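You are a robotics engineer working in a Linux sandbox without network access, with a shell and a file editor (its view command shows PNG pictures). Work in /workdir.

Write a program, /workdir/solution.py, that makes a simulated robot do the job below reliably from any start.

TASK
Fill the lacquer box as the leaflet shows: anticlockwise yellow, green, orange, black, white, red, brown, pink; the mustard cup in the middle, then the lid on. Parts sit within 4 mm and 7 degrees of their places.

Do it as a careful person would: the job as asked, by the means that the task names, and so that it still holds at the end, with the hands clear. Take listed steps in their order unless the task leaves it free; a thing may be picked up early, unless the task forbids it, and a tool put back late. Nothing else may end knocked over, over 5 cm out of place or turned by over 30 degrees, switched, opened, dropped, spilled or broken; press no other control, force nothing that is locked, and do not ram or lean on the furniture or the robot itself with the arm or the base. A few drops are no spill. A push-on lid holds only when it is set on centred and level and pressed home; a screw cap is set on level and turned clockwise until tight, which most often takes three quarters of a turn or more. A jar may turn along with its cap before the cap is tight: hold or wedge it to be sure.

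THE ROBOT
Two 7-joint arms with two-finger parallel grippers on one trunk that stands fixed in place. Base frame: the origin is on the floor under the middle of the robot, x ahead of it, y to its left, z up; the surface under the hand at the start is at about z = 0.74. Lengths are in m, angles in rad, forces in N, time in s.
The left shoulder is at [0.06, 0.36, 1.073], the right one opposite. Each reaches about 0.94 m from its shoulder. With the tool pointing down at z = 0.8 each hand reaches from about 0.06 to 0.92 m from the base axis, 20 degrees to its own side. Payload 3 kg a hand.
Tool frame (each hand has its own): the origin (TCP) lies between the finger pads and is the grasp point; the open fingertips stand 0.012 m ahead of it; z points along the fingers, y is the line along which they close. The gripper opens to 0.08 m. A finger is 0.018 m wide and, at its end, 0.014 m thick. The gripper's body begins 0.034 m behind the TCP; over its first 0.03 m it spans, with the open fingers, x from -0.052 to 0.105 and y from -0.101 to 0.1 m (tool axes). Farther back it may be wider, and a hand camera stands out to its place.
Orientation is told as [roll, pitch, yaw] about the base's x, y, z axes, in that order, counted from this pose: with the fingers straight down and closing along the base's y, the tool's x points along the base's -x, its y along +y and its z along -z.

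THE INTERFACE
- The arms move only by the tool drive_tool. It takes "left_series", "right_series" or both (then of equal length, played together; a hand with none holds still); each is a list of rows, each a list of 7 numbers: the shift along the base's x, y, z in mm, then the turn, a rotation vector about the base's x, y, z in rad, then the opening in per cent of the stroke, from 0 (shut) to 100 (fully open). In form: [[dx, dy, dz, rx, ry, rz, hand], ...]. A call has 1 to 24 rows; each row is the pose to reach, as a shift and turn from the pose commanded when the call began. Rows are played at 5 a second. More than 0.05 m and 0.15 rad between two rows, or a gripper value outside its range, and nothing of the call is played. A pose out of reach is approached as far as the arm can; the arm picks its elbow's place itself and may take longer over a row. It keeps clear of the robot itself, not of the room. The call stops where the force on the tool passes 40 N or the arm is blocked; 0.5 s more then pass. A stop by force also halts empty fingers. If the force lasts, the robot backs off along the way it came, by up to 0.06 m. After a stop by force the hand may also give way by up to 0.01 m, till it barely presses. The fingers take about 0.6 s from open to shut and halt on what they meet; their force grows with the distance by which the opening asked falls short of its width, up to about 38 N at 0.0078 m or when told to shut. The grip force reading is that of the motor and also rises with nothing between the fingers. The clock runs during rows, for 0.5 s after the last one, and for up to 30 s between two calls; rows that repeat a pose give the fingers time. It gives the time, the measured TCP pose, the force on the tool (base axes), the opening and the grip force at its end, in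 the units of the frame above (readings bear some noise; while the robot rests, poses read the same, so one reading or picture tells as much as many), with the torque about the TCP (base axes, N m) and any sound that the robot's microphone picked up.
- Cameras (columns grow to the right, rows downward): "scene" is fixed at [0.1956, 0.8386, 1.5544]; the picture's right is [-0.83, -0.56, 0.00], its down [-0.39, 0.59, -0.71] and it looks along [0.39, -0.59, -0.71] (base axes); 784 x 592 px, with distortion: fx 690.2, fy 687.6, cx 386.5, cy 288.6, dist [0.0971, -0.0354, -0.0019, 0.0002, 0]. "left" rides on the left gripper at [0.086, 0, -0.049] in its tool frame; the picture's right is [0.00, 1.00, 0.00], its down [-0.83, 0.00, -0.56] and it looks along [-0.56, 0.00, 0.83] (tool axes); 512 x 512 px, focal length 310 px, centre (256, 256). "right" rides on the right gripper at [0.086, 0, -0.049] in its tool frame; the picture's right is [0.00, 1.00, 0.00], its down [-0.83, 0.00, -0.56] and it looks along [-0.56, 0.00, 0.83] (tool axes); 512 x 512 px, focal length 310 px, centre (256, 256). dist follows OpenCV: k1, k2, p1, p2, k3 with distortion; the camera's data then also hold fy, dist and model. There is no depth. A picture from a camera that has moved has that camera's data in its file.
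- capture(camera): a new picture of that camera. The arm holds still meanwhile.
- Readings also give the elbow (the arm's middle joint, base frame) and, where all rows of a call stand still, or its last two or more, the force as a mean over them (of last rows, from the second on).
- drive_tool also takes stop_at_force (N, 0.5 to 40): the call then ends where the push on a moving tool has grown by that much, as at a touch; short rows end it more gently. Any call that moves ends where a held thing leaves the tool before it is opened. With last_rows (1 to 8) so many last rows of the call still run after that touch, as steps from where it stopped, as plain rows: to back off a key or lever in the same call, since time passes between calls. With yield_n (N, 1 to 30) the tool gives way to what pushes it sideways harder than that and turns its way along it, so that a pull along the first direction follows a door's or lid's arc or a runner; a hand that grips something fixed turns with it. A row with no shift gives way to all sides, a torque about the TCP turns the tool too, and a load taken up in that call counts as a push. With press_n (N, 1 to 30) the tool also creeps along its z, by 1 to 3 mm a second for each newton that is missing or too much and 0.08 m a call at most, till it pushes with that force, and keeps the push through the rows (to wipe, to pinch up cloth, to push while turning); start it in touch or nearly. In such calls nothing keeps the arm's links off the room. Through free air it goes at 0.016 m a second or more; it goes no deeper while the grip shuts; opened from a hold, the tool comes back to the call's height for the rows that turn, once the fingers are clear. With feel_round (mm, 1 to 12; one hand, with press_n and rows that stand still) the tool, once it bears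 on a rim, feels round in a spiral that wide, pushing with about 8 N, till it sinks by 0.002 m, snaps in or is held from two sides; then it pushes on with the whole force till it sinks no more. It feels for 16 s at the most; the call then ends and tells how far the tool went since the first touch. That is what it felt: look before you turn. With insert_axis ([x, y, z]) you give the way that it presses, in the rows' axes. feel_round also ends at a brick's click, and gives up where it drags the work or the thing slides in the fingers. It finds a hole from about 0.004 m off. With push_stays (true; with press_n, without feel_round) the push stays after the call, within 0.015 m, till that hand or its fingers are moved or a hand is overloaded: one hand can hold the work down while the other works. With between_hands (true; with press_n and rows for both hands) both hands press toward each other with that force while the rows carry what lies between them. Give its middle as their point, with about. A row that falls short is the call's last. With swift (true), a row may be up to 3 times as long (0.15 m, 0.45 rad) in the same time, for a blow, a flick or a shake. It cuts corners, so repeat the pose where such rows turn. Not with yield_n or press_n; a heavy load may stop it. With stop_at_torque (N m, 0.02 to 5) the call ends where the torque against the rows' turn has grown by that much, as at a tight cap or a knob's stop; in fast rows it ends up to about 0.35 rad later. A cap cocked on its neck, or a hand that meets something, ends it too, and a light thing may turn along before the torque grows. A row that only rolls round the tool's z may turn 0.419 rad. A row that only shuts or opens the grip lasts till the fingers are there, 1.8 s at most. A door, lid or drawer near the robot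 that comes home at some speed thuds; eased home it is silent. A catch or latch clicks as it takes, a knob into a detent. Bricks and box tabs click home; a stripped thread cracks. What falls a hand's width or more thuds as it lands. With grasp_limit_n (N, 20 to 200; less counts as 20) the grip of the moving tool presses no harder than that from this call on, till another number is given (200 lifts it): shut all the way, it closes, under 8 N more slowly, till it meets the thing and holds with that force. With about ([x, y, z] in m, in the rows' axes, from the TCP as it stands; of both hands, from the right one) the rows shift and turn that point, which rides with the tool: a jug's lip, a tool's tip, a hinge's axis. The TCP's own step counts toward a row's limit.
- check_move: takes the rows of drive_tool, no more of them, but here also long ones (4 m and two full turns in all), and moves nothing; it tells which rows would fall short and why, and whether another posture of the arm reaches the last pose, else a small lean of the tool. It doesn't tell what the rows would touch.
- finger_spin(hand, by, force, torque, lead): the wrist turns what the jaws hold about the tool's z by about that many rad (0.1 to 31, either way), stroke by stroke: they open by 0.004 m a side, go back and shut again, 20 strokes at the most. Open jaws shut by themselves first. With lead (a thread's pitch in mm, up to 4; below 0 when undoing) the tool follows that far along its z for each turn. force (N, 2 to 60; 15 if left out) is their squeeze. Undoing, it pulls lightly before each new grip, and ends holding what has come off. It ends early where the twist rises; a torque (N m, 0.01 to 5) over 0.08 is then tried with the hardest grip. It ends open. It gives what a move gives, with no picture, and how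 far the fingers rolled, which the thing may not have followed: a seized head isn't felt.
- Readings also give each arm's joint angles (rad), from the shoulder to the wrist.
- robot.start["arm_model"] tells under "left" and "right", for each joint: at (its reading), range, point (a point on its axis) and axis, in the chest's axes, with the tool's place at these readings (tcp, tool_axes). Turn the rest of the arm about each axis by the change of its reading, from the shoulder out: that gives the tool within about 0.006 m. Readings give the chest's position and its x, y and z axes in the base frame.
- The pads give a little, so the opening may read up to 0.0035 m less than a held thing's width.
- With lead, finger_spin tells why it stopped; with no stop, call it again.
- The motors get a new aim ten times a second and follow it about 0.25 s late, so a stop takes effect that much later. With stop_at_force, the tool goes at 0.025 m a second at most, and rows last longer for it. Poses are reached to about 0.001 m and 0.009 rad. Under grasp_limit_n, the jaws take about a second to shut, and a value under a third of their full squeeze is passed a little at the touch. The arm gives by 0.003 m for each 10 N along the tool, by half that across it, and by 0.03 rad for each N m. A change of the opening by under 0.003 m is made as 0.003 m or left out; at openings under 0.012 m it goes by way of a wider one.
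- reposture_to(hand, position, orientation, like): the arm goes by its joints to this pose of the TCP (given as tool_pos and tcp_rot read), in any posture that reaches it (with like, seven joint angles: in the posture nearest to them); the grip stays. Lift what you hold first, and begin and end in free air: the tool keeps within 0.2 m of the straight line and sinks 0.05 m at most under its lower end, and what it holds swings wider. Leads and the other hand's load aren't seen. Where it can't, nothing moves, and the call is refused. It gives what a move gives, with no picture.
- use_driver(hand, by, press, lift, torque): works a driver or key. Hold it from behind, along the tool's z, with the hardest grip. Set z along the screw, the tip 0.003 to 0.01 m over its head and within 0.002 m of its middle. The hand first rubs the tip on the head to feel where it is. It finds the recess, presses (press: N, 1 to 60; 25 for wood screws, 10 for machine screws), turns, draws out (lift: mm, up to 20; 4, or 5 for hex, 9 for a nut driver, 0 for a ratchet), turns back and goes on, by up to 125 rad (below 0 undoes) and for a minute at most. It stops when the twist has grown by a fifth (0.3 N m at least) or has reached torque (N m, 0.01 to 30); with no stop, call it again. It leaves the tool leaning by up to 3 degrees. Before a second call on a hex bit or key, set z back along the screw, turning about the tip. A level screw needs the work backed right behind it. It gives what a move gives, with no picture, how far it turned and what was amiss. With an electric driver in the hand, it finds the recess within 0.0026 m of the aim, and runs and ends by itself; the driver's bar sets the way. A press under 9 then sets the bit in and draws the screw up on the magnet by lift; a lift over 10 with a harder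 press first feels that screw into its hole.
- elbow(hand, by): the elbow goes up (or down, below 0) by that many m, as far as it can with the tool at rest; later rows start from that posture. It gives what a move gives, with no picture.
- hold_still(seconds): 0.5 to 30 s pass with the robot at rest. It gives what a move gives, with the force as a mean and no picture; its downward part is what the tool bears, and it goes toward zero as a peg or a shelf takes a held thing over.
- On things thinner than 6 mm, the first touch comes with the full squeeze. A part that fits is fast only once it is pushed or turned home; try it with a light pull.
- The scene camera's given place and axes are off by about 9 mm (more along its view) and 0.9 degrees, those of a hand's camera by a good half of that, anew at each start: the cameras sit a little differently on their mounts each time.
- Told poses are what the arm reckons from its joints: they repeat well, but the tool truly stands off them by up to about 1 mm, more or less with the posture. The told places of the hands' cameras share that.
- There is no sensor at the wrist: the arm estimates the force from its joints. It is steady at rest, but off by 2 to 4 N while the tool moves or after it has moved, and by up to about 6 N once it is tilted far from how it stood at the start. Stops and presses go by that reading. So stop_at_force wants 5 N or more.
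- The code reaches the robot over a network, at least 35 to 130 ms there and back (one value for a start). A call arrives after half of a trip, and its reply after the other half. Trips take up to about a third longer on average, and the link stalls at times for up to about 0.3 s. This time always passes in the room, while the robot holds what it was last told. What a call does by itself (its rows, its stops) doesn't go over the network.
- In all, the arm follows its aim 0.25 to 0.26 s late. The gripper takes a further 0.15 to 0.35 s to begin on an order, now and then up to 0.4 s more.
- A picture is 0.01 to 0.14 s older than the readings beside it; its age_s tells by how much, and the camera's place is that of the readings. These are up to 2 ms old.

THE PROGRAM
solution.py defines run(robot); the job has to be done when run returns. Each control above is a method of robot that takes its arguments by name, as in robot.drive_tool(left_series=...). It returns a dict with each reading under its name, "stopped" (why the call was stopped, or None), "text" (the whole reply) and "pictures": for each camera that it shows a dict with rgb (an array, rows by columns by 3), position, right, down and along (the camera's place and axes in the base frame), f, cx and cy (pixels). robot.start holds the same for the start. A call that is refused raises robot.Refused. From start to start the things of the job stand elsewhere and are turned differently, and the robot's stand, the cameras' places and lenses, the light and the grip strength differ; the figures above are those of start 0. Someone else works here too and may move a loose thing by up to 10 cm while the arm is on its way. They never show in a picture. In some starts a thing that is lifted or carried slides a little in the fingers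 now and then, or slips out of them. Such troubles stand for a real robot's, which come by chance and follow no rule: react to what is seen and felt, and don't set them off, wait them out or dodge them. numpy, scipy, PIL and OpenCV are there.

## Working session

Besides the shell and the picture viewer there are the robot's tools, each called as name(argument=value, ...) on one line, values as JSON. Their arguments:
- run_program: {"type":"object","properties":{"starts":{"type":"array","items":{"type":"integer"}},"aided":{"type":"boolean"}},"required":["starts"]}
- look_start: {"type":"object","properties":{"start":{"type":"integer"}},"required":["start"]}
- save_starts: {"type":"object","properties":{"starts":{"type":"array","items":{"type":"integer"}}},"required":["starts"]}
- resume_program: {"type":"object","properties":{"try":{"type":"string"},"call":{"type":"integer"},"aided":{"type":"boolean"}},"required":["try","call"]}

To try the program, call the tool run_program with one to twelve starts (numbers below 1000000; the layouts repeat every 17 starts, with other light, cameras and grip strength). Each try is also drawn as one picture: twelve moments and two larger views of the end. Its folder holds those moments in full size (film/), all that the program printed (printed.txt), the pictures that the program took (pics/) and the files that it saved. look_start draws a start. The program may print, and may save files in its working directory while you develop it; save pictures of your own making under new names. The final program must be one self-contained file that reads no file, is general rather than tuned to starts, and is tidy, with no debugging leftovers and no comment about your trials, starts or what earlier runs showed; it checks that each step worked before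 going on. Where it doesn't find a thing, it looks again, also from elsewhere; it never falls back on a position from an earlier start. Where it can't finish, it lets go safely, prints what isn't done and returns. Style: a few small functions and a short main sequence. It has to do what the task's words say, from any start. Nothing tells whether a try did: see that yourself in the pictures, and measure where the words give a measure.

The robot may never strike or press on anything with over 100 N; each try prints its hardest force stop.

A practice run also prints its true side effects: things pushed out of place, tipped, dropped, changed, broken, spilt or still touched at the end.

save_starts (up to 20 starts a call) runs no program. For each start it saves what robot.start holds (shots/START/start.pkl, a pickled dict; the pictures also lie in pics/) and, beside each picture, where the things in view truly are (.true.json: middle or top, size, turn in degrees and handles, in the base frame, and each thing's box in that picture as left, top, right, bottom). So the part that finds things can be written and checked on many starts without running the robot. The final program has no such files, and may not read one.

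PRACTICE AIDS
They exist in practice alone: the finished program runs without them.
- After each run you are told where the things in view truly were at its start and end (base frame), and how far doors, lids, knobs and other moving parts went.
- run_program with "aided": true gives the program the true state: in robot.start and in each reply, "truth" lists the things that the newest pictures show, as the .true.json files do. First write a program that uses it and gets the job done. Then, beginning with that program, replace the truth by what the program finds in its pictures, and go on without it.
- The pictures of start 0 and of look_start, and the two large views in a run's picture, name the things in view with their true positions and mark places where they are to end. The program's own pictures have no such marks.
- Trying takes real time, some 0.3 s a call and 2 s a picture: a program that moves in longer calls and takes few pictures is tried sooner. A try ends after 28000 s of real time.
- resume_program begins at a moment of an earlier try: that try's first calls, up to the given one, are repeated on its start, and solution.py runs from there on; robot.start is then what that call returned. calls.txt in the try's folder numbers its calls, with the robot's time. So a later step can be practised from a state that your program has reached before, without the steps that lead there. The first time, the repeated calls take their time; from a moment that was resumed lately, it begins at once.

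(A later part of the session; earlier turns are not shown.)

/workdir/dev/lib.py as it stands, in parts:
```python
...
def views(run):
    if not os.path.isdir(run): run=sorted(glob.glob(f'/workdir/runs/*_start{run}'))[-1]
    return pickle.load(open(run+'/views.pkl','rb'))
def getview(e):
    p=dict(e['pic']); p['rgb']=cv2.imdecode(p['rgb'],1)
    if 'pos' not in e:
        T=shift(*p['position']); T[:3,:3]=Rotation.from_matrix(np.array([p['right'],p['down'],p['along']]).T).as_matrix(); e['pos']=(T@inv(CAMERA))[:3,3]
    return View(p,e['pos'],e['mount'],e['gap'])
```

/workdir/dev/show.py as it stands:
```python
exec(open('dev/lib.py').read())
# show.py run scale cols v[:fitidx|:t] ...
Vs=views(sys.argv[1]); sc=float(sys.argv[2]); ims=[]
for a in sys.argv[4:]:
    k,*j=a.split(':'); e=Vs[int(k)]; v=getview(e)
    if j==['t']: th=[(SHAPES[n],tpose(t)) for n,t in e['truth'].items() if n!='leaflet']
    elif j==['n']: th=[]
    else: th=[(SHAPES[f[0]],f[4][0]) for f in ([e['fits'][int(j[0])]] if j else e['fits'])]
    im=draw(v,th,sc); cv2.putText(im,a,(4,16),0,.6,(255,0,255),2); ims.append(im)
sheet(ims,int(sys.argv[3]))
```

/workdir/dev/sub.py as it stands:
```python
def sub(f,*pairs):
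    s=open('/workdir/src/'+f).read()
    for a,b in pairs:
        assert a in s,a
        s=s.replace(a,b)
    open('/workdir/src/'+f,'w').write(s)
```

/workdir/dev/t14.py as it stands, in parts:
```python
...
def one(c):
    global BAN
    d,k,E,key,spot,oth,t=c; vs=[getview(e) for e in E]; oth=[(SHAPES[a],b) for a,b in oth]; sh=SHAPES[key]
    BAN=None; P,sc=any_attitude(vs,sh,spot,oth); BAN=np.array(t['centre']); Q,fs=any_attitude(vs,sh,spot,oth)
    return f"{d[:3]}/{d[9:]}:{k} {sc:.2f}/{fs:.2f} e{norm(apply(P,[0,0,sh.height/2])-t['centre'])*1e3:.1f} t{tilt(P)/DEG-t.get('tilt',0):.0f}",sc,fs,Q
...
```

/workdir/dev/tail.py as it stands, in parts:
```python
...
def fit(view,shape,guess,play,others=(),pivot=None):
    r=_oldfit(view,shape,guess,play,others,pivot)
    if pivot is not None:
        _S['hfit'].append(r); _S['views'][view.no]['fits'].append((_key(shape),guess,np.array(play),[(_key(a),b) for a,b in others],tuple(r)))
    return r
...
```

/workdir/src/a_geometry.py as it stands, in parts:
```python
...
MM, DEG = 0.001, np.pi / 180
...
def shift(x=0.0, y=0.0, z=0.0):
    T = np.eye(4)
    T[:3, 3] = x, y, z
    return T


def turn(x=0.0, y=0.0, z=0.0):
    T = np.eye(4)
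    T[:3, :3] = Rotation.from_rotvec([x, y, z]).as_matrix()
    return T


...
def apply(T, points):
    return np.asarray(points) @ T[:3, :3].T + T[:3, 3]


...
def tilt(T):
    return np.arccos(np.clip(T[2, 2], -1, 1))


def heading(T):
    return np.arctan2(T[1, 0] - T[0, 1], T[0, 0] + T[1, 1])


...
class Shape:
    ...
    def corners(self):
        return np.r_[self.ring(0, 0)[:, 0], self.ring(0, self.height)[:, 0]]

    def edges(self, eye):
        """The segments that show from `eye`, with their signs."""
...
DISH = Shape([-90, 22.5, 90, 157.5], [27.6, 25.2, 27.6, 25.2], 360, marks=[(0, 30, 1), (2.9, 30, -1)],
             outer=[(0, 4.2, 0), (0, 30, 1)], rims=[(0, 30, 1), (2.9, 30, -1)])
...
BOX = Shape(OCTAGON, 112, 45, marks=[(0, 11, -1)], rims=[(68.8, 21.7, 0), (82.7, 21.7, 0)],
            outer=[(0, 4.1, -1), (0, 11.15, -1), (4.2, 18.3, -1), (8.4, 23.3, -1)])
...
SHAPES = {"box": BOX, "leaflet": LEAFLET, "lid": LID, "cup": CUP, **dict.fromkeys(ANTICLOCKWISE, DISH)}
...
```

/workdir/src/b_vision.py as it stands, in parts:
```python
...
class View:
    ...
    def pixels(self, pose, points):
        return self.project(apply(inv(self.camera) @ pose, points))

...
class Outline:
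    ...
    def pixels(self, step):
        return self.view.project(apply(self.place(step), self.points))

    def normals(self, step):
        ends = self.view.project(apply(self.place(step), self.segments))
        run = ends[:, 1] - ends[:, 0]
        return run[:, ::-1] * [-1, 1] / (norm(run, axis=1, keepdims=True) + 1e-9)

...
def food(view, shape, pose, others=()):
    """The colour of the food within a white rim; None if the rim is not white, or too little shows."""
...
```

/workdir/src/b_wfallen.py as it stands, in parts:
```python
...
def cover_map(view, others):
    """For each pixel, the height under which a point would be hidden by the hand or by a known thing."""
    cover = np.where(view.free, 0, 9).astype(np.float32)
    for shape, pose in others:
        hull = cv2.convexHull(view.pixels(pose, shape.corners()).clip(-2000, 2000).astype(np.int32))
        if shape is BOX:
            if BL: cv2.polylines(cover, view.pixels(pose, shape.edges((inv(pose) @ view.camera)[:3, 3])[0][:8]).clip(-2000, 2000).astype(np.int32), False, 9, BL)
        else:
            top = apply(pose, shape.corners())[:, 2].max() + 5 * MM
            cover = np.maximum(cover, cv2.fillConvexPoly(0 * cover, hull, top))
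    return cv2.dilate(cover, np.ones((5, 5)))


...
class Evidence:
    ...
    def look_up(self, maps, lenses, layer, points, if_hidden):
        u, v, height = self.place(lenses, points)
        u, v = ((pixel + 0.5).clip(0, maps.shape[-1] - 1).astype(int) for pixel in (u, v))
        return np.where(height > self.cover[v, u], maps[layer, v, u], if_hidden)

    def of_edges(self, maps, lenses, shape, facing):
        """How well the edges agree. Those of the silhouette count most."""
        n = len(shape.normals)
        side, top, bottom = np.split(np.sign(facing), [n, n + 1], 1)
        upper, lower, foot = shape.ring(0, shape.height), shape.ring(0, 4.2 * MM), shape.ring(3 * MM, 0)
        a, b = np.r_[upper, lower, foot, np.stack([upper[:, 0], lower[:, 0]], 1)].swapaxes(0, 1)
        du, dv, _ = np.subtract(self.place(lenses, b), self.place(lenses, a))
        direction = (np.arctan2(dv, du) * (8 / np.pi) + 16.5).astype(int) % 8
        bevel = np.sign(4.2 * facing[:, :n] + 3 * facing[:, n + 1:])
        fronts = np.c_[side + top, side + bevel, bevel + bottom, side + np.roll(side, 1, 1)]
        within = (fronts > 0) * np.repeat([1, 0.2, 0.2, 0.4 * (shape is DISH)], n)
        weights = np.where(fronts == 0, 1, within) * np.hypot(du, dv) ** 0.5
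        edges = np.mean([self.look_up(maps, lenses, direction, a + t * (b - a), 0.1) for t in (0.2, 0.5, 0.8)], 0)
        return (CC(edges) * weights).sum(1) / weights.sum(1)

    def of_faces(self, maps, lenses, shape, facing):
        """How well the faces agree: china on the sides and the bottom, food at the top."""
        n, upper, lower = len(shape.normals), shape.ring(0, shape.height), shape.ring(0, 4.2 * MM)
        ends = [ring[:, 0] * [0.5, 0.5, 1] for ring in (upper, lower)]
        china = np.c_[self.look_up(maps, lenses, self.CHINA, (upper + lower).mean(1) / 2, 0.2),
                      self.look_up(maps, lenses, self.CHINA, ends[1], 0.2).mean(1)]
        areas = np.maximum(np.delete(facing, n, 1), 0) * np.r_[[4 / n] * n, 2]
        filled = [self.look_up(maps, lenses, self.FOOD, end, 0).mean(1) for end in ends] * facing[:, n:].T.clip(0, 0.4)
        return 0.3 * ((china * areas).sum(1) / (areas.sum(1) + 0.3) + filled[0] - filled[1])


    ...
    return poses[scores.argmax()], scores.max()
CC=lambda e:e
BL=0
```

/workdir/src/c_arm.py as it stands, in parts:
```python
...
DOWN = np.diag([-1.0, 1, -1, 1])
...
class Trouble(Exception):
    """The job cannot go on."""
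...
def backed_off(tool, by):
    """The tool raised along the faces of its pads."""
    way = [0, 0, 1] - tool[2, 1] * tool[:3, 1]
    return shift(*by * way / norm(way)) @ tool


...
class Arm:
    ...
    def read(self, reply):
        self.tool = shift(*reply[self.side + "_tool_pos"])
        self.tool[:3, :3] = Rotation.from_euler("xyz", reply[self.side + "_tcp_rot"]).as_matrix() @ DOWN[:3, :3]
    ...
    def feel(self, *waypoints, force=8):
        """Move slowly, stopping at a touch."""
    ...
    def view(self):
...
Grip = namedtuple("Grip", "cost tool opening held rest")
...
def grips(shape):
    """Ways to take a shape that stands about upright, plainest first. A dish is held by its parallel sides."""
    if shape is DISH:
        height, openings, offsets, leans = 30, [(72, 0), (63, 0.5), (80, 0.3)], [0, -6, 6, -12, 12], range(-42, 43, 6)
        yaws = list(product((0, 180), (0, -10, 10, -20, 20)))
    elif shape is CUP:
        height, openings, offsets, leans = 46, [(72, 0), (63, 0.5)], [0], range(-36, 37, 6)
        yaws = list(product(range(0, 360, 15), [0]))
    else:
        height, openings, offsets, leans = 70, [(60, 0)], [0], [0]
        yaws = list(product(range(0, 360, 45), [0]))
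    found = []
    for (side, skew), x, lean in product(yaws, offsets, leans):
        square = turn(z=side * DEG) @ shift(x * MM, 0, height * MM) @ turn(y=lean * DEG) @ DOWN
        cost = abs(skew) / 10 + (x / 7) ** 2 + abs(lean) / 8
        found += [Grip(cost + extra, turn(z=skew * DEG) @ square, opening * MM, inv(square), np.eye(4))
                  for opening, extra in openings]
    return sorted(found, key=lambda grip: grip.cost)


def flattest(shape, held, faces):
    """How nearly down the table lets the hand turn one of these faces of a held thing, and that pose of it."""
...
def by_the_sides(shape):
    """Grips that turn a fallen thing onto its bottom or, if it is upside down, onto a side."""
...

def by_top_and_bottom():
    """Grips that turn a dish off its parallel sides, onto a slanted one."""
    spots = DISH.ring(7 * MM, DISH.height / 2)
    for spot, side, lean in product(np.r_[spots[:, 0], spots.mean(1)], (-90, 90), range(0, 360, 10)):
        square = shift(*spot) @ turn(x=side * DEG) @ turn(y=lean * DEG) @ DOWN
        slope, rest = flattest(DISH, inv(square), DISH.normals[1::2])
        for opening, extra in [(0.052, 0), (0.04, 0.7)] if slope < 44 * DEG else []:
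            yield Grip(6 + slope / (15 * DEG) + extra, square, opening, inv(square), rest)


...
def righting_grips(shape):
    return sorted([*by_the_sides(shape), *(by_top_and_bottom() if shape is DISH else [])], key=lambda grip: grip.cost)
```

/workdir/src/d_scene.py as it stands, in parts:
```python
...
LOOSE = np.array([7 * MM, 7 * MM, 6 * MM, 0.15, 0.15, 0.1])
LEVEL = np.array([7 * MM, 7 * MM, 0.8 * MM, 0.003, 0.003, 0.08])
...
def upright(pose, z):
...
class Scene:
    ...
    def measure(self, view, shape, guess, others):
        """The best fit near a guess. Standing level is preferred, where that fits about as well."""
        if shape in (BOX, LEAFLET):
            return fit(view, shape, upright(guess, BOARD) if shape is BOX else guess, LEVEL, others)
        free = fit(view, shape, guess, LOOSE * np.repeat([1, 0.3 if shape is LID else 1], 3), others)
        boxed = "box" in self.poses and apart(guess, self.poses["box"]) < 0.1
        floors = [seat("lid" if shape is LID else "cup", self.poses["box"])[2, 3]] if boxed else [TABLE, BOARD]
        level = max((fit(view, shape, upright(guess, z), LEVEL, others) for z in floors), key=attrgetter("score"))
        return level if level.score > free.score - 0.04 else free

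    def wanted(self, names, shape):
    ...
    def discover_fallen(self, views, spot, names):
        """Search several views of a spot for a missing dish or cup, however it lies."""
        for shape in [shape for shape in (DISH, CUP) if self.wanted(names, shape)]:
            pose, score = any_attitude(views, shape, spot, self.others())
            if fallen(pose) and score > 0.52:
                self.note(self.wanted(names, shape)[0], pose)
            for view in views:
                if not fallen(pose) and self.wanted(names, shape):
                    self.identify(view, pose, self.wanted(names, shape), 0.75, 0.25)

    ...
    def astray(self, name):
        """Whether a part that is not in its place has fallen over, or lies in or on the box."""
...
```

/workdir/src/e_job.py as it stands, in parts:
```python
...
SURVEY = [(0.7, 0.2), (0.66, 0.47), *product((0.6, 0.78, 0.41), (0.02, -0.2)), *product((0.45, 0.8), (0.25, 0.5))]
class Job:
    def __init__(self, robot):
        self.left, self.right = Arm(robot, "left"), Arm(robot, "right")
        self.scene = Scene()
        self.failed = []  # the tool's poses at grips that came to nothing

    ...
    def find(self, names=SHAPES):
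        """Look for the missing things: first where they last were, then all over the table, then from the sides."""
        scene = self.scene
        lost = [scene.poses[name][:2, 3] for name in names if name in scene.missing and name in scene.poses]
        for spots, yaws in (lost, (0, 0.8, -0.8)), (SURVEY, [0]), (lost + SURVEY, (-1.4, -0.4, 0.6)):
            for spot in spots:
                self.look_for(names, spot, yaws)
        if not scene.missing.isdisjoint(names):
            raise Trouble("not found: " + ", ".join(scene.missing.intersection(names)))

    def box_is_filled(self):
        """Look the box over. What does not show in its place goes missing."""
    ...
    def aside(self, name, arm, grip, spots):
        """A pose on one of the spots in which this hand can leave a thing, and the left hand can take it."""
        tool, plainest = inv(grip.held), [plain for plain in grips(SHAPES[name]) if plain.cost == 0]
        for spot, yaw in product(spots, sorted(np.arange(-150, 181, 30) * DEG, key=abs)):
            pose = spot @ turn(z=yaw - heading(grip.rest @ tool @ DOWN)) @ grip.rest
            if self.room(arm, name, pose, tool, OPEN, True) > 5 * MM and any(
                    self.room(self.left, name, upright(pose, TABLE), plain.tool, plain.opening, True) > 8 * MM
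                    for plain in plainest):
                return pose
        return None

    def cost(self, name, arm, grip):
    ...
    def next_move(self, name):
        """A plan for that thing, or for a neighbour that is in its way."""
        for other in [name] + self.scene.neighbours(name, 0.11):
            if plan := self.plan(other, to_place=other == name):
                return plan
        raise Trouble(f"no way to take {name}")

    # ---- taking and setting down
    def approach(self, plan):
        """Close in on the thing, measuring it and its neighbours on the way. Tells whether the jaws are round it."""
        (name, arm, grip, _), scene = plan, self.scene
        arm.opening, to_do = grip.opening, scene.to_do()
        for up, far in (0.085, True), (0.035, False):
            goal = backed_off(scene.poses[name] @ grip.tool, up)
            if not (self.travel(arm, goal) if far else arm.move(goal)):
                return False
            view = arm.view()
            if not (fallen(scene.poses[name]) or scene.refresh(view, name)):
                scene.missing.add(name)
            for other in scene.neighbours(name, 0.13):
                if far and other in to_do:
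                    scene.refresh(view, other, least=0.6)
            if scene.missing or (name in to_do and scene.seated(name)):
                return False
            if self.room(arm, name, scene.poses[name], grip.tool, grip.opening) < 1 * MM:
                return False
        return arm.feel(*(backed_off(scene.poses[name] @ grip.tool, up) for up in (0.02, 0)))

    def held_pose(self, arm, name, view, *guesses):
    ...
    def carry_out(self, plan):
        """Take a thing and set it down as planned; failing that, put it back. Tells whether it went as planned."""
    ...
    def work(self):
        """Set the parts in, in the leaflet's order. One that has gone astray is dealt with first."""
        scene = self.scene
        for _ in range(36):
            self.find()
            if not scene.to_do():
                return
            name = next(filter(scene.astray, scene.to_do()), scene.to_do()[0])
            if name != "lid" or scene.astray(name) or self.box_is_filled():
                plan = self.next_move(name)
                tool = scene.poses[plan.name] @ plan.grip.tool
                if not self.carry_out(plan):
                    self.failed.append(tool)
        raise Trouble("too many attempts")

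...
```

View /workdir/pics/a.png

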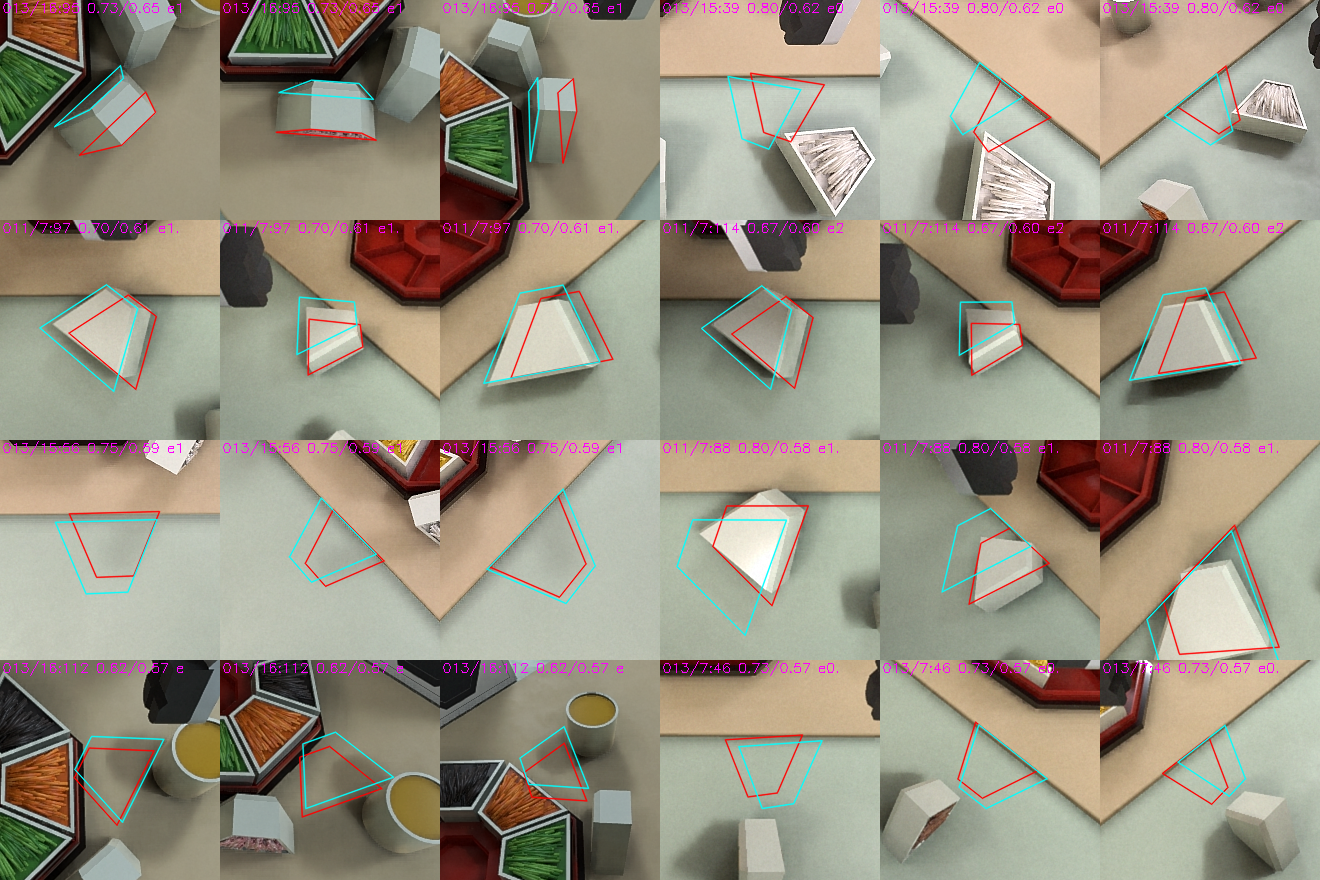

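```bash
cd /workdir && cat > /tmp/e5.py <<'E'
exec(open('/workdir/dev/sub.py').read())
sub('b_wfallen.py',("+ filled[0] - filled[1])","+ filled[0] - filled[1] - BB * facing[:, n + 1].clip(0, 0.4))"))
open('/workdir/src/b_wfallen.py','a').write("BB=1\n")
E
python3 /tmp/e5.py; for o in 'CC=lambda e:np.tanh(2.5*e)*0.7;BL=3' 'CC=lambda e:np.tanh(1.8*e)*0.8;BL=0' 'BL=0' 'CC=lambda e:np.minimum(e,0.5)*1.4;BL=0'; do echo $o; python3 dev/t14.py "$o" | tail -1; done
```

```text
CC=lambda e:np.tanh(2.5*e)*0.7;BL=3
true [0.55 0.63 0.64 0.64] 0.678 false [0.54 0.55 0.56 0.63] 0.494 margin [0.03 0.05 0.09 0.1 ]
CC=lambda e:np.tanh(1.8*e)*0.8;BL=0
true [0.52 0.61 0.61 0.62] 0.671 false [0.52 0.53 0.53 0.59] 0.472 margin [0.   0.02 0.07 0.1 ]
BL=0
true [0.46 0.55 0.55 0.56] 0.624 false [0.48 0.48 0.48 0.54] 0.425 margin [-0.01  0.01  0.09  0.11]
CC=lambda e:np.minimum(e,0.5)*1.4;BL=0
Still running in the background as job /tmp/bash_jobs.1000/b2c5ef5b20b4 (pid 4703).
```

```bash
cd /workdir && cat /tmp/bash_jobs.1000/b2c5ef5b20b4/stdout | tail -2; cat > dev/t15.py <<'E'
exec(open('dev/lib.py').read())
def _p(T): return f"({T[0,3]*1e3:.1f},{T[1,3]*1e3:.1f},{T[2,3]*1e3:.1f} y{heading(T)/DEG:.1f} t{tilt(T)/DEG:.1f})"
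Vs=views('runs/013_start16')
for k in 86,87,88:
    v=getview(Vs[k])
    for key,guess,box,oth,r in Vs[k]['fits']:
        if norm(guess[:2,3]-[.642,.155])<0.03:
            oth=[(SHAPES[a],b) for a,b in oth]; f=fit(v,DISH,guess,LOOSE,oth)
            print(k,_p(guess),'->',_p(r[0]),np.round(r[1:],2),'free',_p(f.pose),np.round(f[1:],2),food(v,DISH,r[0],oth))
E
python3 dev/t15.py; python3 dev/show.py runs/013_start16 1 3 86:t 87:n 88:n
```

```text
true [0.46 0.55 0.55 0.56] 0.624 false [0.48 0.48 0.48 0.54] 0.425 margin [-0.01  0.01  0.09  0.11]
CC=lambda e:np.minimum(e,0.5)*1.4;BL=0
86 (638.5,171.1,746.0 y-6.0 t0.0) -> (634.8,158.5,760.2 y-6.5 t0.2) [1.   0.46 0.76] free (635.5,158.0,760.7 y-6.7 t1.6) [1.   0.47 0.74] pink
86 (658.2,178.0,746.0 y-42.0 t0.0) -> (655.4,172.3,760.0 y-44.7 t0.0) [0.89 0.25 0.64] free (658.2,178.0,746.0 y-42.0 t0.0) [ 0.  0. -1.] None
86 (655.3,157.9,746.0 y180.0 t0.0) -> (657.7,156.0,759.7 y173.2 t0.0) [0.81 0.15 0.32] free (656.2,157.5,747.0 y173.2 t2.2) [0.8  0.12 0.29] None
86 (642.6,152.5,790.6 y-6.8 t3.0) -> (634.9,158.5,760.3 y-6.5 t0.2) [1.   0.46 0.77] free (642.9,153.6,790.4 y-6.8 t0.7) [0.98 1.   0.68] pink
88 (645.8,155.8,746.0 y-6.0 t0.0) -> (640.1,147.8,760.1 y-6.6 t0.2) [0.97 0.54 0.83] free (640.1,147.4,760.9 y-6.6 t1.4) [0.98 0.53 0.85] pink
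88 (658.6,173.6,746.0 y-48.0 t0.0) -> (659.6,167.9,759.8 y-45.7 t0.0) [1.   0.06 0.62] free (658.6,173.6,746.0 y-48.0 t0.0) [ 0.  0. -1.] None
```

View /workdir/pics/a.png

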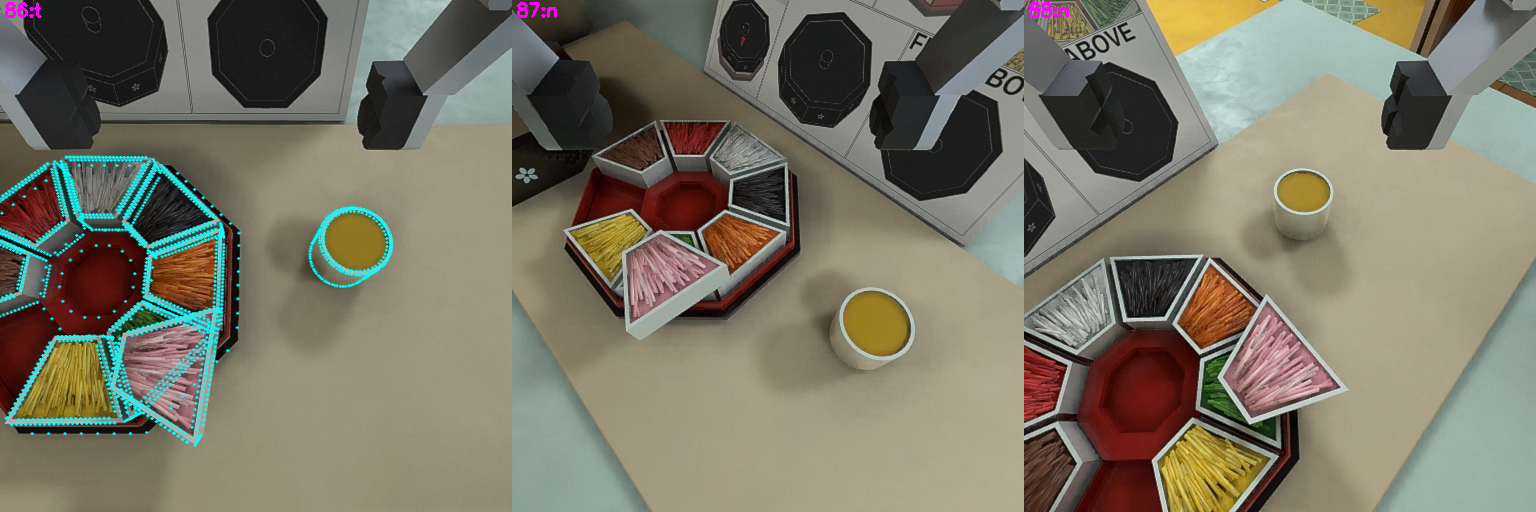

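```bash
cd /workdir && kill -- -$(cat /tmp/bash_jobs.1000/b2c5ef5b20b4/pid) 2>/dev/null; cat > /tmp/e6.py <<'E'
exec(open('/workdir/dev/sub.py').read())
sub('b_wfallen.py',("CC=lambda e:e\nBL=0\nBB=1\n",""),
("(CC(edges) * weights).sum(1) / weights.sum(1)","0.7 * (np.tanh(2.5 * edges) * weights).sum(1) / weights.sum(1)"),
('''        filled = [self.look_up(maps, lenses, self.FOOD, end, 0).mean(1) for end in ends] * facing[:, n:].T.clip(0, 0.4)
        return 0.3 * ((china * areas).sum(1) / (areas.sum(1) + 0.3) + filled[0] - filled[1] - BB * facing[:, n + 1].clip(0, 0.4))
''','''        top, bottom = (self.look_up(maps, lenses, self.FOOD, end, 0).mean(1) for end in ends)
        filled = (np.c_[top, -1 - bottom] * facing[:, n:].clip(0, 0.4)).sum(1)
        return 0.3 * ((china * areas).sum(1) / (areas.sum(1) + 0.3) + filled)
'''),
('''    """For each pixel, the height under which a point would be hidden by the hand or by a known thing."""
    cover = np.where(view.free, 0, 9).astype(np.float32)
    for shape, pose in others:
        hull = cv2.convexHull(view.pixels(pose, shape.corners()).clip(-2000, 2000).astype(np.int32))
        if shape is BOX:
            if BL: cv2.polylines(cover, view.pixels(pose, shape.edges((inv(pose) @ view.camera)[:3, 3])[0][:8]).clip(-2000, 2000).astype(np.int32), False, 9, BL)
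        else:
            top = apply(pose, shape.corners())[:, 2].max() + 5 * MM
            cover = np.maximum(cover, cv2.fillConvexPoly(0 * cover, hull, top))
''','''    """For each pixel, the height under which it tells nothing, as it shows the hand or a known thing."""
    def drawn(pose, points):
        return view.pixels(pose, points).clip(-2000, 2000).astype(np.int32)

    cover = np.where(view.free, 0, 9).astype(np.float32)
    for shape, pose in others:
        if shape is BOX:  # things may lie in the box, so only its outline is ruled out
            cv2.polylines(cover, drawn(pose, BOX.edges((inv(pose) @ view.camera)[:3, 3])[0][:8]), False, 9, 3)
        else:
            top = apply(pose, shape.corners())[:, 2].max() + 5 * MM
            cover = np.maximum(cover, cv2.fillConvexPoly(0 * cover, cv2.convexHull(drawn(pose, shape.corners())), top))
'''))
sub('d_scene.py',("score > 0.52","score > 0.55"),
('''        level = max((fit(view, shape, upright(guess, z), LEVEL, others) for z in floors), key=attrgetter("score"))
        return level if level.score > free.score - 0.04 else free
''','''        fits = [fit(view, shape, upright(guess, z), LEVEL, others) for z in floors if guess[2, 3] < z + 0.022]
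        level = max(fits, key=attrgetter("score"), default=free)
        return level if level.score > free.score - 0.04 else free
'''))
sub('c_arm.py',('''def by_top_and_bottom():
    """Grips that turn a dish off its parallel sides, onto a slanted one."""
    spots = DISH.ring(7 * MM, DISH.height / 2)
    for spot, side, lean in product(np.r_[spots[:, 0], spots.mean(1)], (-90, 90), range(0, 360, 10)):
        square = shift(*spot) @ turn(x=side * DEG) @ turn(y=lean * DEG) @ DOWN
        slope, rest = flattest(DISH, inv(square), DISH.normals[1::2])
        for opening, extra in [(0.052, 0), (0.04, 0.7)] if slope < 44 * DEG else []:
            yield Grip(6 + slope / (15 * DEG) + extra, square, opening, inv(square), rest)
''','''def by_top_and_bottom(shape):
    """Grips that get a thing out of a tight place, or a dish off its parallel sides onto a slanted one."""
    ring = shape.ring(7 * MM, shape.height / 2)
    spots = np.r_[ring[:, 0], ring.mean(1)] if shape is DISH else ring[::2, 0]
    for spot, side, lean in product(spots, (-90, 90), range(0, 360, 10)):
        square = shift(*spot) @ turn(x=side * DEG) @ turn(y=lean * DEG) @ DOWN
        slope, rest = flattest(shape, inv(square), shape.normals[1::2])
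        for play, extra in [(0.022, 0), (0.01, 0.7)] if slope < 44 * DEG else []:
            yield Grip(6 + slope / (15 * DEG) + extra, square, shape.height + play, inv(square), rest)
'''),('''    return sorted([*by_the_sides(shape), *(by_top_and_bottom() if shape is DISH else [])], key=lambda grip: grip.cost)
''','''    """Ways to take a fallen dish or cup, those that stand it up at once first."""
    return sorted([*by_the_sides(shape), *by_top_and_bottom(shape)], key=attrgetter("cost"))
'''),("sorted(found, key=lambda grip: grip.cost)",'sorted(found, key=attrgetter("cost"))'))
sub('e_job.py',('''        return arm.feel(*(backed_off(scene.poses[name] @ grip.tool, up) for up in (0.02, 0)))
''','''        if not arm.feel(*(backed_off(scene.poses[name] @ grip.tool, up) for up in (0.02, 0))):
            scene.missing.add(name)
        return not scene.missing
'''),
('''        """A plan for that thing, or for a neighbour that is in its way."""
''','''        """A plan for that thing, or for a neighbour that is in its way; None if there is none."""
'''),
('''        raise Trouble(f"no way to take {name}")
''','''        return None
'''),
('''            if name != "lid" or scene.astray(name) or self.box_is_filled():
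                plan = self.next_move(name)
                tool = scene.poses[plan.name] @ plan.grip.tool
                if not self.carry_out(plan):
                    self.failed.append(tool)
''','''            if name == "lid" and not scene.astray(name) and not self.box_is_filled():
                continue
            if (plan := self.next_move(name)) is None:
                scene.missing.add(name)
                continue
            tool = scene.poses[plan.name] @ plan.grip.tool
            if not self.carry_out(plan):
                self.failed.append(tool)
'''),
('''        for spots, yaws in (lost, (0, 0.8, -0.8)), (SURVEY, [0]), (lost + SURVEY, (-1.4, -0.4, 0.6)):
''','''        aslant = 0.8 + 0.25 * np.sin(2 * len(self.failed))  # other sides after each failure
        for spots, yaws in (lost, (0, aslant, -aslant)), (SURVEY, [0]), (lost + SURVEY, (-1.4, -0.4, 0.6)):
'''))
E
python3 /tmp/e6.py; sed -i 's/        aslant = 0.8 + 0.25 \* np.sin(2 \* len(self.failed))  # other sides after each failure/        aslant = 0.8 + 0.25 * np.sin(2 * self.attempts)  # other sides at each attempt/; s/        for _ in range(36):/        for self.attempts in range(36):/; s/        self.scene = Scene()/        self.scene, self.attempts = Scene(), 0/' src/e_job.py; sh dev/build.sh dev/drop.py; awk 'length>120' src/*.py; python3 dev/t14.py | tail -1
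```

```text
1319 solution.py
true [0.55 0.63 0.64 0.64] 0.678 false [0.54 0.55 0.56 0.63] 0.494 margin [0.03 0.05 0.09 0.1 ]
```

run_program(starts=[15,16,7], aided=true)

```text
start 15: the program ran to its end; ended at 1331 s after 613 calls; force stops 0; side effects: none; picture: runs/014_start15/film.png
truly, at the start (base frame, m): egg yolk dish middle [0.705, 0.003, 0.764], turned 0.0 degrees; cucumber dish middle [0.822, -0.084, 0.764], turned 0.0 degrees; carrot dish middle [0.588, 0.003, 0.764], turned 0.0 degrees; mushroom dish middle [0.822, 0.09, 0.764], turned 0.0 degrees; radish dish middle [0.451, 0.084, 0.755], turned -152.0 degrees; red pepper dish middle [0.714, -0.15, 0.763], turned -66.0 degrees; beef dish middle [0.588, -0.084, 0.764], turned 0.0 degrees; shrimp dish middle [0.822, 0.003, 0.764], turned 0.0 degrees; mustard cup middle [0.681, 0.087, 0.772], turned 65.0 degrees; lacquer lid middle [0.705, 0.54, 0.788], turned -90.0 degrees; lacquer box middle [0.705, 0.275, 0.761], turned -90.0 degrees; beige platter board middle [0.705, 0.265, 0.744], turned -90.0 degrees
truly, at the end (base frame, m): egg yolk dish middle [0.632, 0.275, 0.774], turned -90.0 degrees; cucumber dish middle [0.655, 0.223, 0.774], turned -45.0 degrees; carrot dish middle [0.705, 0.202, 0.774], turned 0.0 degrees; mushroom dish middle [0.757, 0.224, 0.774], turned 46.0 degrees; radish dish middle [0.778, 0.275, 0.774], turned 90.0 degrees; red pepper dish middle [0.758, 0.325, 0.774], turned 135.0 degrees; beef dish middle [0.705, 0.348, 0.774], turned 180.0 degrees; shrimp dish middle [0.654, 0.326, 0.774], turned -135.0 degrees; mustard cup middle [0.704, 0.274, 0.782], turned -28.0 degrees; lacquer lid middle [0.699, 0.368, 0.815], turned -93.0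 degrees; lacquer box middle [0.705, 0.275, 0.761], turned -90.0 degrees; beige platter board middle [0.705, 0.265, 0.744], turned -90.0 degrees
truly, parts that move: hall end sliding door slides from 660 (shut) to 0 (open) mm: 0 at the start, 0 to 0 on the way, 0 at the end
Stopped, too many attempts. Not in place: lid
cpu 322 events: ['slip yellow', 'deliver yellow', 'slip orange', 'deliver orange', 'slip orange', 'deliver orange', 'slip white', 'deliver white']
drops [('yellow', 21), ('orange', 90), ('white', 90), ('green', 0), ('red', 59), ('pink', 100), ('cup', 0), ('lid', 15)]

start 16: the program ran to its end; ended at 663 s after 334 calls; force stops 0; side effects: none; picture: runs/014_start16/film.png
truly, at the start (base frame, m): egg yolk dish middle [0.705, -0.047, 0.764], turned 0.0 degrees; cucumber dish middle [0.822, -0.134, 0.764], turned 0.0 degrees; carrot dish middle [0.453, -0.026, 0.755], turned -5.0 degrees; mushroom dish middle [0.822, 0.04, 0.764], turned 0.0 degrees; radish dish middle [0.571, 0.054, 0.764], turned 107.0 degrees; red pepper dish middle [0.705, -0.167, 0.764], turned -75.0 degrees; beef dish middle [0.502, -0.143, 0.755], turned 96.0 degrees; shrimp dish middle [0.822, -0.047, 0.764], turned 0.0 degrees; mustard cup middle [0.731, 0.023, 0.772], turned 0.0 degrees; lacquer lid middle [0.618, 0.478, 0.788], turned 175.0 degrees; lacquer box middle [0.705, 0.225, 0.761], turned -90.0 degrees; beige platter board middle [0.705, 0.215, 0.744], turned -90.0 degrees
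truly, at the end (base frame, m): egg yolk dish middle [0.633, 0.224, 0.774], turned -90.0 degrees; cucumber dish middle [0.655, 0.173, 0.774], turned -45.0 degrees; carrot dish middle [0.706, 0.151, 0.774], turned 1.0 degrees; mushroom dish middle [0.758, 0.173, 0.774], turned 45.0 degrees; radish dish middle [0.779, 0.224, 0.774], turned 90.0 degrees; red pepper dish middle [0.757, 0.275, 0.774], turned 135.0 degrees; beef dish middle [0.705, 0.297, 0.774], turned 180.0 degrees; shrimp dish middle [0.655, 0.275, 0.774], turned -135.0 degrees; mustard cup middle [0.706, 0.224, 0.782], turned -6.0 degrees; lacquer lid middle [0.707, 0.225, 0.8], turned -180.0 degrees; lacquer box middle [0.705, 0.224, 0.761], turned -90.0 degrees; beige platter board middle [0.705, 0.215, 0.744], turned -90.0 degrees
truly, parts that move: hall end sliding door slides from 660 (shut) to 0 (open) mm: 0 at the start, 0 to 0 on the way, 0 at the end
cpu 126 events: ['approach green', 'slip green', 'deliver green', 'approach green', 'slip red', 'deliver red', 'slip pink', 'deliver pink']
drops [('green', 0), ('red', 90), ('pink', 90), ('cup', 0)]

start 7: the program ran to its end; ended at 926 s after 437 calls; force stops 0; side effects: none; picture: runs/014_start7/film.png
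truly, at the start (base frame, m): egg yolk dish middle [0.668, -0.161, 0.764], turned 88.0 degrees; cucumber dish middle [0.751, -0.266, 0.764], turned 125.0 degrees; carrot dish middle [0.538, -0.147, 0.764], turned 0.0 degrees; mushroom dish middle [0.772, -0.06, 0.764], turned 0.0 degrees; radish dish middle [0.488, -0.043, 0.764], turned 61.0 degrees; red pepper dish middle [0.662, -0.267, 0.764], turned 85.0 degrees; beef dish middle [0.538, -0.234, 0.764], turned 0.0 degrees; shrimp dish middle [0.772, -0.147, 0.764], turned 0.0 degrees; mustard cup middle [0.627, -0.062, 0.772], turned -27.0 degrees; lacquer lid middle [0.655, 0.39, 0.788], turned -90.0 degrees; lacquer box middle [0.655, 0.125, 0.761], turned -90.0 degrees; beige platter board middle [0.655, 0.115, 0.744], turned -90.0 degrees; platter leaflet middle [0.928, 0.115, 0.873], turned -90.0 degrees
truly, at the end (base frame, m): egg yolk dish middle [0.582, 0.126, 0.774], turned -89.0 degrees; cucumber dish middle [0.604, 0.073, 0.774], turned -45.0 degrees; carrot dish middle [0.656, 0.053, 0.774], turned 0.0 degrees; mushroom dish middle [0.706, 0.074, 0.774], turned 45.0 degrees; radish dish middle [0.728, 0.124, 0.774], turned 90.0 degrees; red pepper dish middle [0.707, 0.176, 0.774], turned 135.0 degrees; beef dish middle [0.655, 0.198, 0.774], turned -180.0 degrees; shrimp dish middle [0.604, 0.177, 0.774], turned -135.0 degrees; mustard cup middle [0.655, 0.124, 0.782], turned -68.0 degrees; lacquer lid middle [0.656, 0.125, 0.8], turned -45.0 degrees; blue shorts middle [0.62, 0.641, 0.777], its own corners (two of the hem, then the upper outer ends) [[0.609, 0.596, 0.745], [0.739, 0.605, 0.745], [0.738, 0.709, 0.75], [0.59, 0.735, 0.746]], the middle of its top edge [0.695, 0.662, 0.745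], 18% lying open; washing basket middle [0.64, 0.648, 0.78], turned 0.0 degrees
truly, parts that move: hall end sliding door slides from 660 (shut) to 0 (open) mm: 0 at the start, 0 to 0 on the way, 0 at the end
cpu 177 events: ['slip white', 'deliver white', 'slip brown', 'deliver brown', 'slip green', 'deliver green', 'slip black', 'deliver black']
drops [('white', 0), ('brown', 168), ('green', 87), ('black', 0), ('pink', 90), ('cup', 0), ('lid', 0)]
```

```bash
cd /workdir && sed -n '/DROP lid/,$p' runs/014_start15/log.txt | grep -v "hover z" | cut -c1-200 | head -50;  F='refresh.*True\|refresh.*v0\.[0-5]\|discover\|hover z\|force on the tool changed\|lowered\|held .* q\|found\|mount'; for s in 15 7; do echo == $s; grep -v "$F" runs/014_start$s/log.txt | sed '/DROP lid/q' | grep  "DROP\|ANY\|None\|EVENT [al]\|EVENT v\|move.*stop" | cut -c1-170 | head -48; done
```

```text
[602 1326s] DROP lid ([0.699, 0.368, 0.815], -93.0, 15) from box [-7. 93.]
[603 1326s] EVENT slip lid
[603 1326s] EVENT deliver lid
[603 1326s] END lid seated False (-0.2,107.2,53.9 y-0.4 t0.2)
== 15
[46 104s] DROP yellow ([0.653, 0.214, 0.786], -67.0, 21) from box [-52. -61.]
[74 156s] DROP orange ([0.751, 0.125, 0.777], 29.0, 90) from box [  46. -149.]
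[81 170s]  ANY [30, 31, 32] [0.691 0.112] 0.68 (758.2,111.4,777.9 y-151.9 t91.9) [('orange', 'err(0.1,-0.4,0.4 y179.1 t90)')] [('orange', [0.751, 0.125, 0.777], 90)]
[101 223s]  ANY [38, 39, 40] [0.428 0.255] 0.75 (444.5,225.0,764.6 y-69.4 t89.8) [('orange', 'err(-0.1,0.0,-0.3 y-69.4 t90)')] [('orange', [0.445, 0.24, 0.765], 90)]
[136 292s] DROP white ([0.604, 0.175, 0.777], 150.0, 90) from box [-101. -100.]
[143 306s]  ANY [55, 56, 57] [0.563 0.164] 0.74 (611.2,188.0,776.8 y149.4 t89.7) [('white', 'err(-0.4,0.1,-0.1 y-0.6 t90)')] [('white', [0.604, 0.175, 0.777], 90)]
[162 349s]  ANY [63, 64, 65] [0.442 0.256] 0.77 (441.4,256.0,765.9 y111.8 t90.5) [('white', 'err(0.3,-0.0,0.8 y-68.2 t90)')] [('white', [0.441, 0.241, 0.765], 90)]
[182 395s]  ANY [70, 71, 72] [0.442 0.256] 0.77 (437.2,263.3,764.8 y93.0 t91.0) [('white', 'err(0.3,0.1,-0.5 y-68.0 t90)')] [('white', [0.432, 0.249, 0.765], 90)]
[236 514s] DROP green ([0.75, 0.052, 0.764], -19.0, 0) from box [  45. -222.]
[273 580s]   move right False {'stride': 0.003, 'stop_at_force': 8} off (-0.1,-0.2,15.6 y-0.0 t0.3) F [-0.5, -0.1, 1.5]
[273 580s] EVENT approach red
[301 632s] DROP red ([0.441, 0.149, 0.767], 53.0, 59) from box [-264. -126.]
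[308 645s]  ANY [115, 116, 117] [0.461 0.102] 0.77 (455.1,152.6,759.5 y35.9 t66.3) [('red', 'err(0.7,0.5,-1.5 y-17.1 t59)')] [('red', [0.441, 0.149, 0.767], 59)]
[338 715s] EVENT approach pink
[339 716s] EVENT approach pink
[340 718s] EVENT approach pink
[341 719s] EVENT approach pink
[367 773s] DROP pink ([0.69, 0.132, 0.783], -31.0, 100) from box [ -16. -143.]
[374 786s]  ANY [137, 138, 139] [0.633 0.157] 0.68 (698.2,144.3,786.3 y-37.8 t100.2) [('pink', 'err(0.4,-0.3,0.7 y-6.8 t100)')] [('pink', [0.69, 0.132, 0.783], 100)]
[374 786s] PLAN pink None
[387 818s] PLAN pink None
[396 835s] DROP cup ([0.439, 0.134, 0.763], 11.0, 0) from box [-267. -141.]
[415 866s]  ANY [154, 155, 156] [0.699 0.145] 0.76 (669.7,102.5,778.3 y-157.2 t178.3) [('pink', 'err(1.2,-0.5,-0.7 y-123.2 t180)')] [('pink', [0.669, 0.103, 0.764], 180)]
[439 927s] EVENT approach pink
[445 938s]  ANY [166, 167, 168] [0.711 0.212] 0.5 (654.2,217.6,785.6 y-44.8 t11.0) [('green', 'err(-1.8,-2.7,26.4 y0.2 t0)')] [('pink', [0.452, 0.364, 0.765], 90)]
[477 1007s]  ANY [181, 182, 183] [0.711 0.212] 0.45 (650.5,318.9,769.4 y-134.9 t4.6) [] [('pink', [0.452, 0.364, 0.765], 90)]
[483 1022s]  ANY [184, 185, 186] [0.7 0.2] 0.48 (637.4,270.1,787.7 y-90.1 t11.6) [('yellow', 'err(4.1,-2.2,28.4 y-0.1 t0)')] [('pink', [0.452, 0.364, 0.765], 90)]
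[489 1038s]  ANY [187, 188, 189] [0.66 0.47] 0.46 (649.2,327.3,773.5 y-133.2 t19.9) [] [('pink', [0.452, 0.364, 0.765], 90)]
[496 1056s]  ANY [190, 191, 192] [0.6  0.02] 0.45 (504.8,-82.1,760.9 y-138.7 t83.3) [] [('pink', [0.452, 0.364, 0.765], 90)]
[502 1078s]  ANY [193, 194, 195] [ 0.6 -0.2] 0.4 (504.8,-59.8,767.5 y-45.0 t83.5) [] [('pink', [0.452, 0.364, 0.765], 90)]
[508 1095s]  ANY [196, 197, 198] [0.78 0.02] 0.43 (890.2,-38.8,775.9 y-53.8 t127.6) [] [('pink', [0.452, 0.364, 0.765], 90)]
[514 1116s]  ANY [199, 200, 201] [ 0.78 -0.2 ] 0.38 (839.0,-116.6,755.0 y-122.0 t92.3) [] [('pink', [0.452, 0.364, 0.765], 90)]
[522 1149s]  ANY [202, 203, 204] [0.41 0.02] 0.44 (490.1,113.9,756.2 y76.2 t49.7) [] [('pink', [0.452, 0.364, 0.765], 90)]
[528 1173s]  ANY [205, 206, 207] [ 0.41 -0.2 ] 0.4 (553.9,-105.6,767.6 y54.9 t120.8) [] [('pink', [0.452, 0.364, 0.765], 90)]
[535 1195s]  ANY [208, 209, 210] [0.45 0.25] 0.64 (437.1,362.0,765.6 y-151.3 t90.6) [('pink', 'err(0.0,-0.3,0.4 y-67.3 t90)')] [('pink', [0.452, 0.364, 0.765], 90)]
[602 1326s] DROP lid ([0.699, 0.368, 0.815], -93.0, 15) from box [-7. 93.]
== 7
[79 155s] DROP white ([0.708, 0.11, 0.786], 88.0, 0) from box [ 53. -15.]
[107 208s] DROP brown ([0.458, 0.1, 0.76], 51.0, 168) from box [-197.  -24.]
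[115 226s]  ANY [41, 42, 43] [0.535 0.023] 0.75 (456.3,101.8,775.4 y54.5 t169.0) [('brown', 'err(0.6,0.0,0.6 y3.5 t168)')] [('brown', [0.458, 0.1, 0.76], 168)]
[136 283s]  ANY [49, 50, 51] [0.404 0.12 ] 0.78 (369.6,127.3,769.5 y149.1 t179.5) [('brown', 'err(0.6,0.4,-0.5 y-8.9 t180)')] [('brown', [0.369, 0.127, 0.755], 180)]
[157 336s]  ANY [57, 58, 59] [0.403 0.12 ] 0.76 (362.7,120.2,769.2 y101.0 t178.1) [('brown', 'err(0.4,-0.1,-0.8 y-64.0 t180)')] [('brown', [0.362, 0.12, 0.755], 180)]
[178 387s]  ANY [65, 66, 67] [0.403 0.12 ] 0.74 (417.8,127.6,763.5 y26.1 t91.1) [('brown', 'err(0.9,-0.4,-1.8 y-67.9 t90)')] [('brown', [0.402, 0.127, 0.765], 90)]
[219 479s] DROP green ([0.609, 0.084, 0.795], -149.0, 87) from box [-46. -40.]
[226 490s]  ANY [82, 83, 84] [0.666 0.013] 0.72 (617.3,71.5,793.9 y-160.4 t87.6) [('green', 'err(0.2,0.1,-0.5 y-11.4 t87)')] [('green', [0.609, 0.084, 0.795], 87)]
[249 552s]  ANY [90, 91, 92] [0.374 0.095] 0.6 (368.8,96.0,766.3 y-111.0 t90.3) [('green', 'err(0.3,1.1,1.2 y68.0 t90)')] [('green', [0.369, 0.08, 0.765], 90)]
[287 635s] DROP black ([0.706, 0.074, 0.774], 45.0, 0) from box [ 51. -50.]
[329 719s] DROP pink ([0.619, -0.118, 0.777], -13.0, 90) from box [ -36. -242.]
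[336 731s]  ANY [122, 123, 124] [ 0.631 -0.092] 0.6 (615.9,-135.2,776.2 y168.4 t85.6) [('pink', 'err(0.1,-2.6,0.4 y-178.6 t90)')] [('pink', [0.619, -0.118, 0.777], 90)]
[358 787s]  ANY [130, 131, 132] [ 0.375 -0.016] 0.73 (378.5,13.2,765.2 y-111.5 t91.0) [('pink', 'err(0.7,0.2,-0.0 y67.5 t90)')] [('pink', [0.378, -0.002, 0.765], 90)]
[394 860s] DROP cup ([0.655, 0.124, 0.782], -68.0, 0) from box [-0. -1.]
[410 892s] DROP lid ([0.656, 0.389, 0.788], -90.0, 0) from box [  0. 265.]
```

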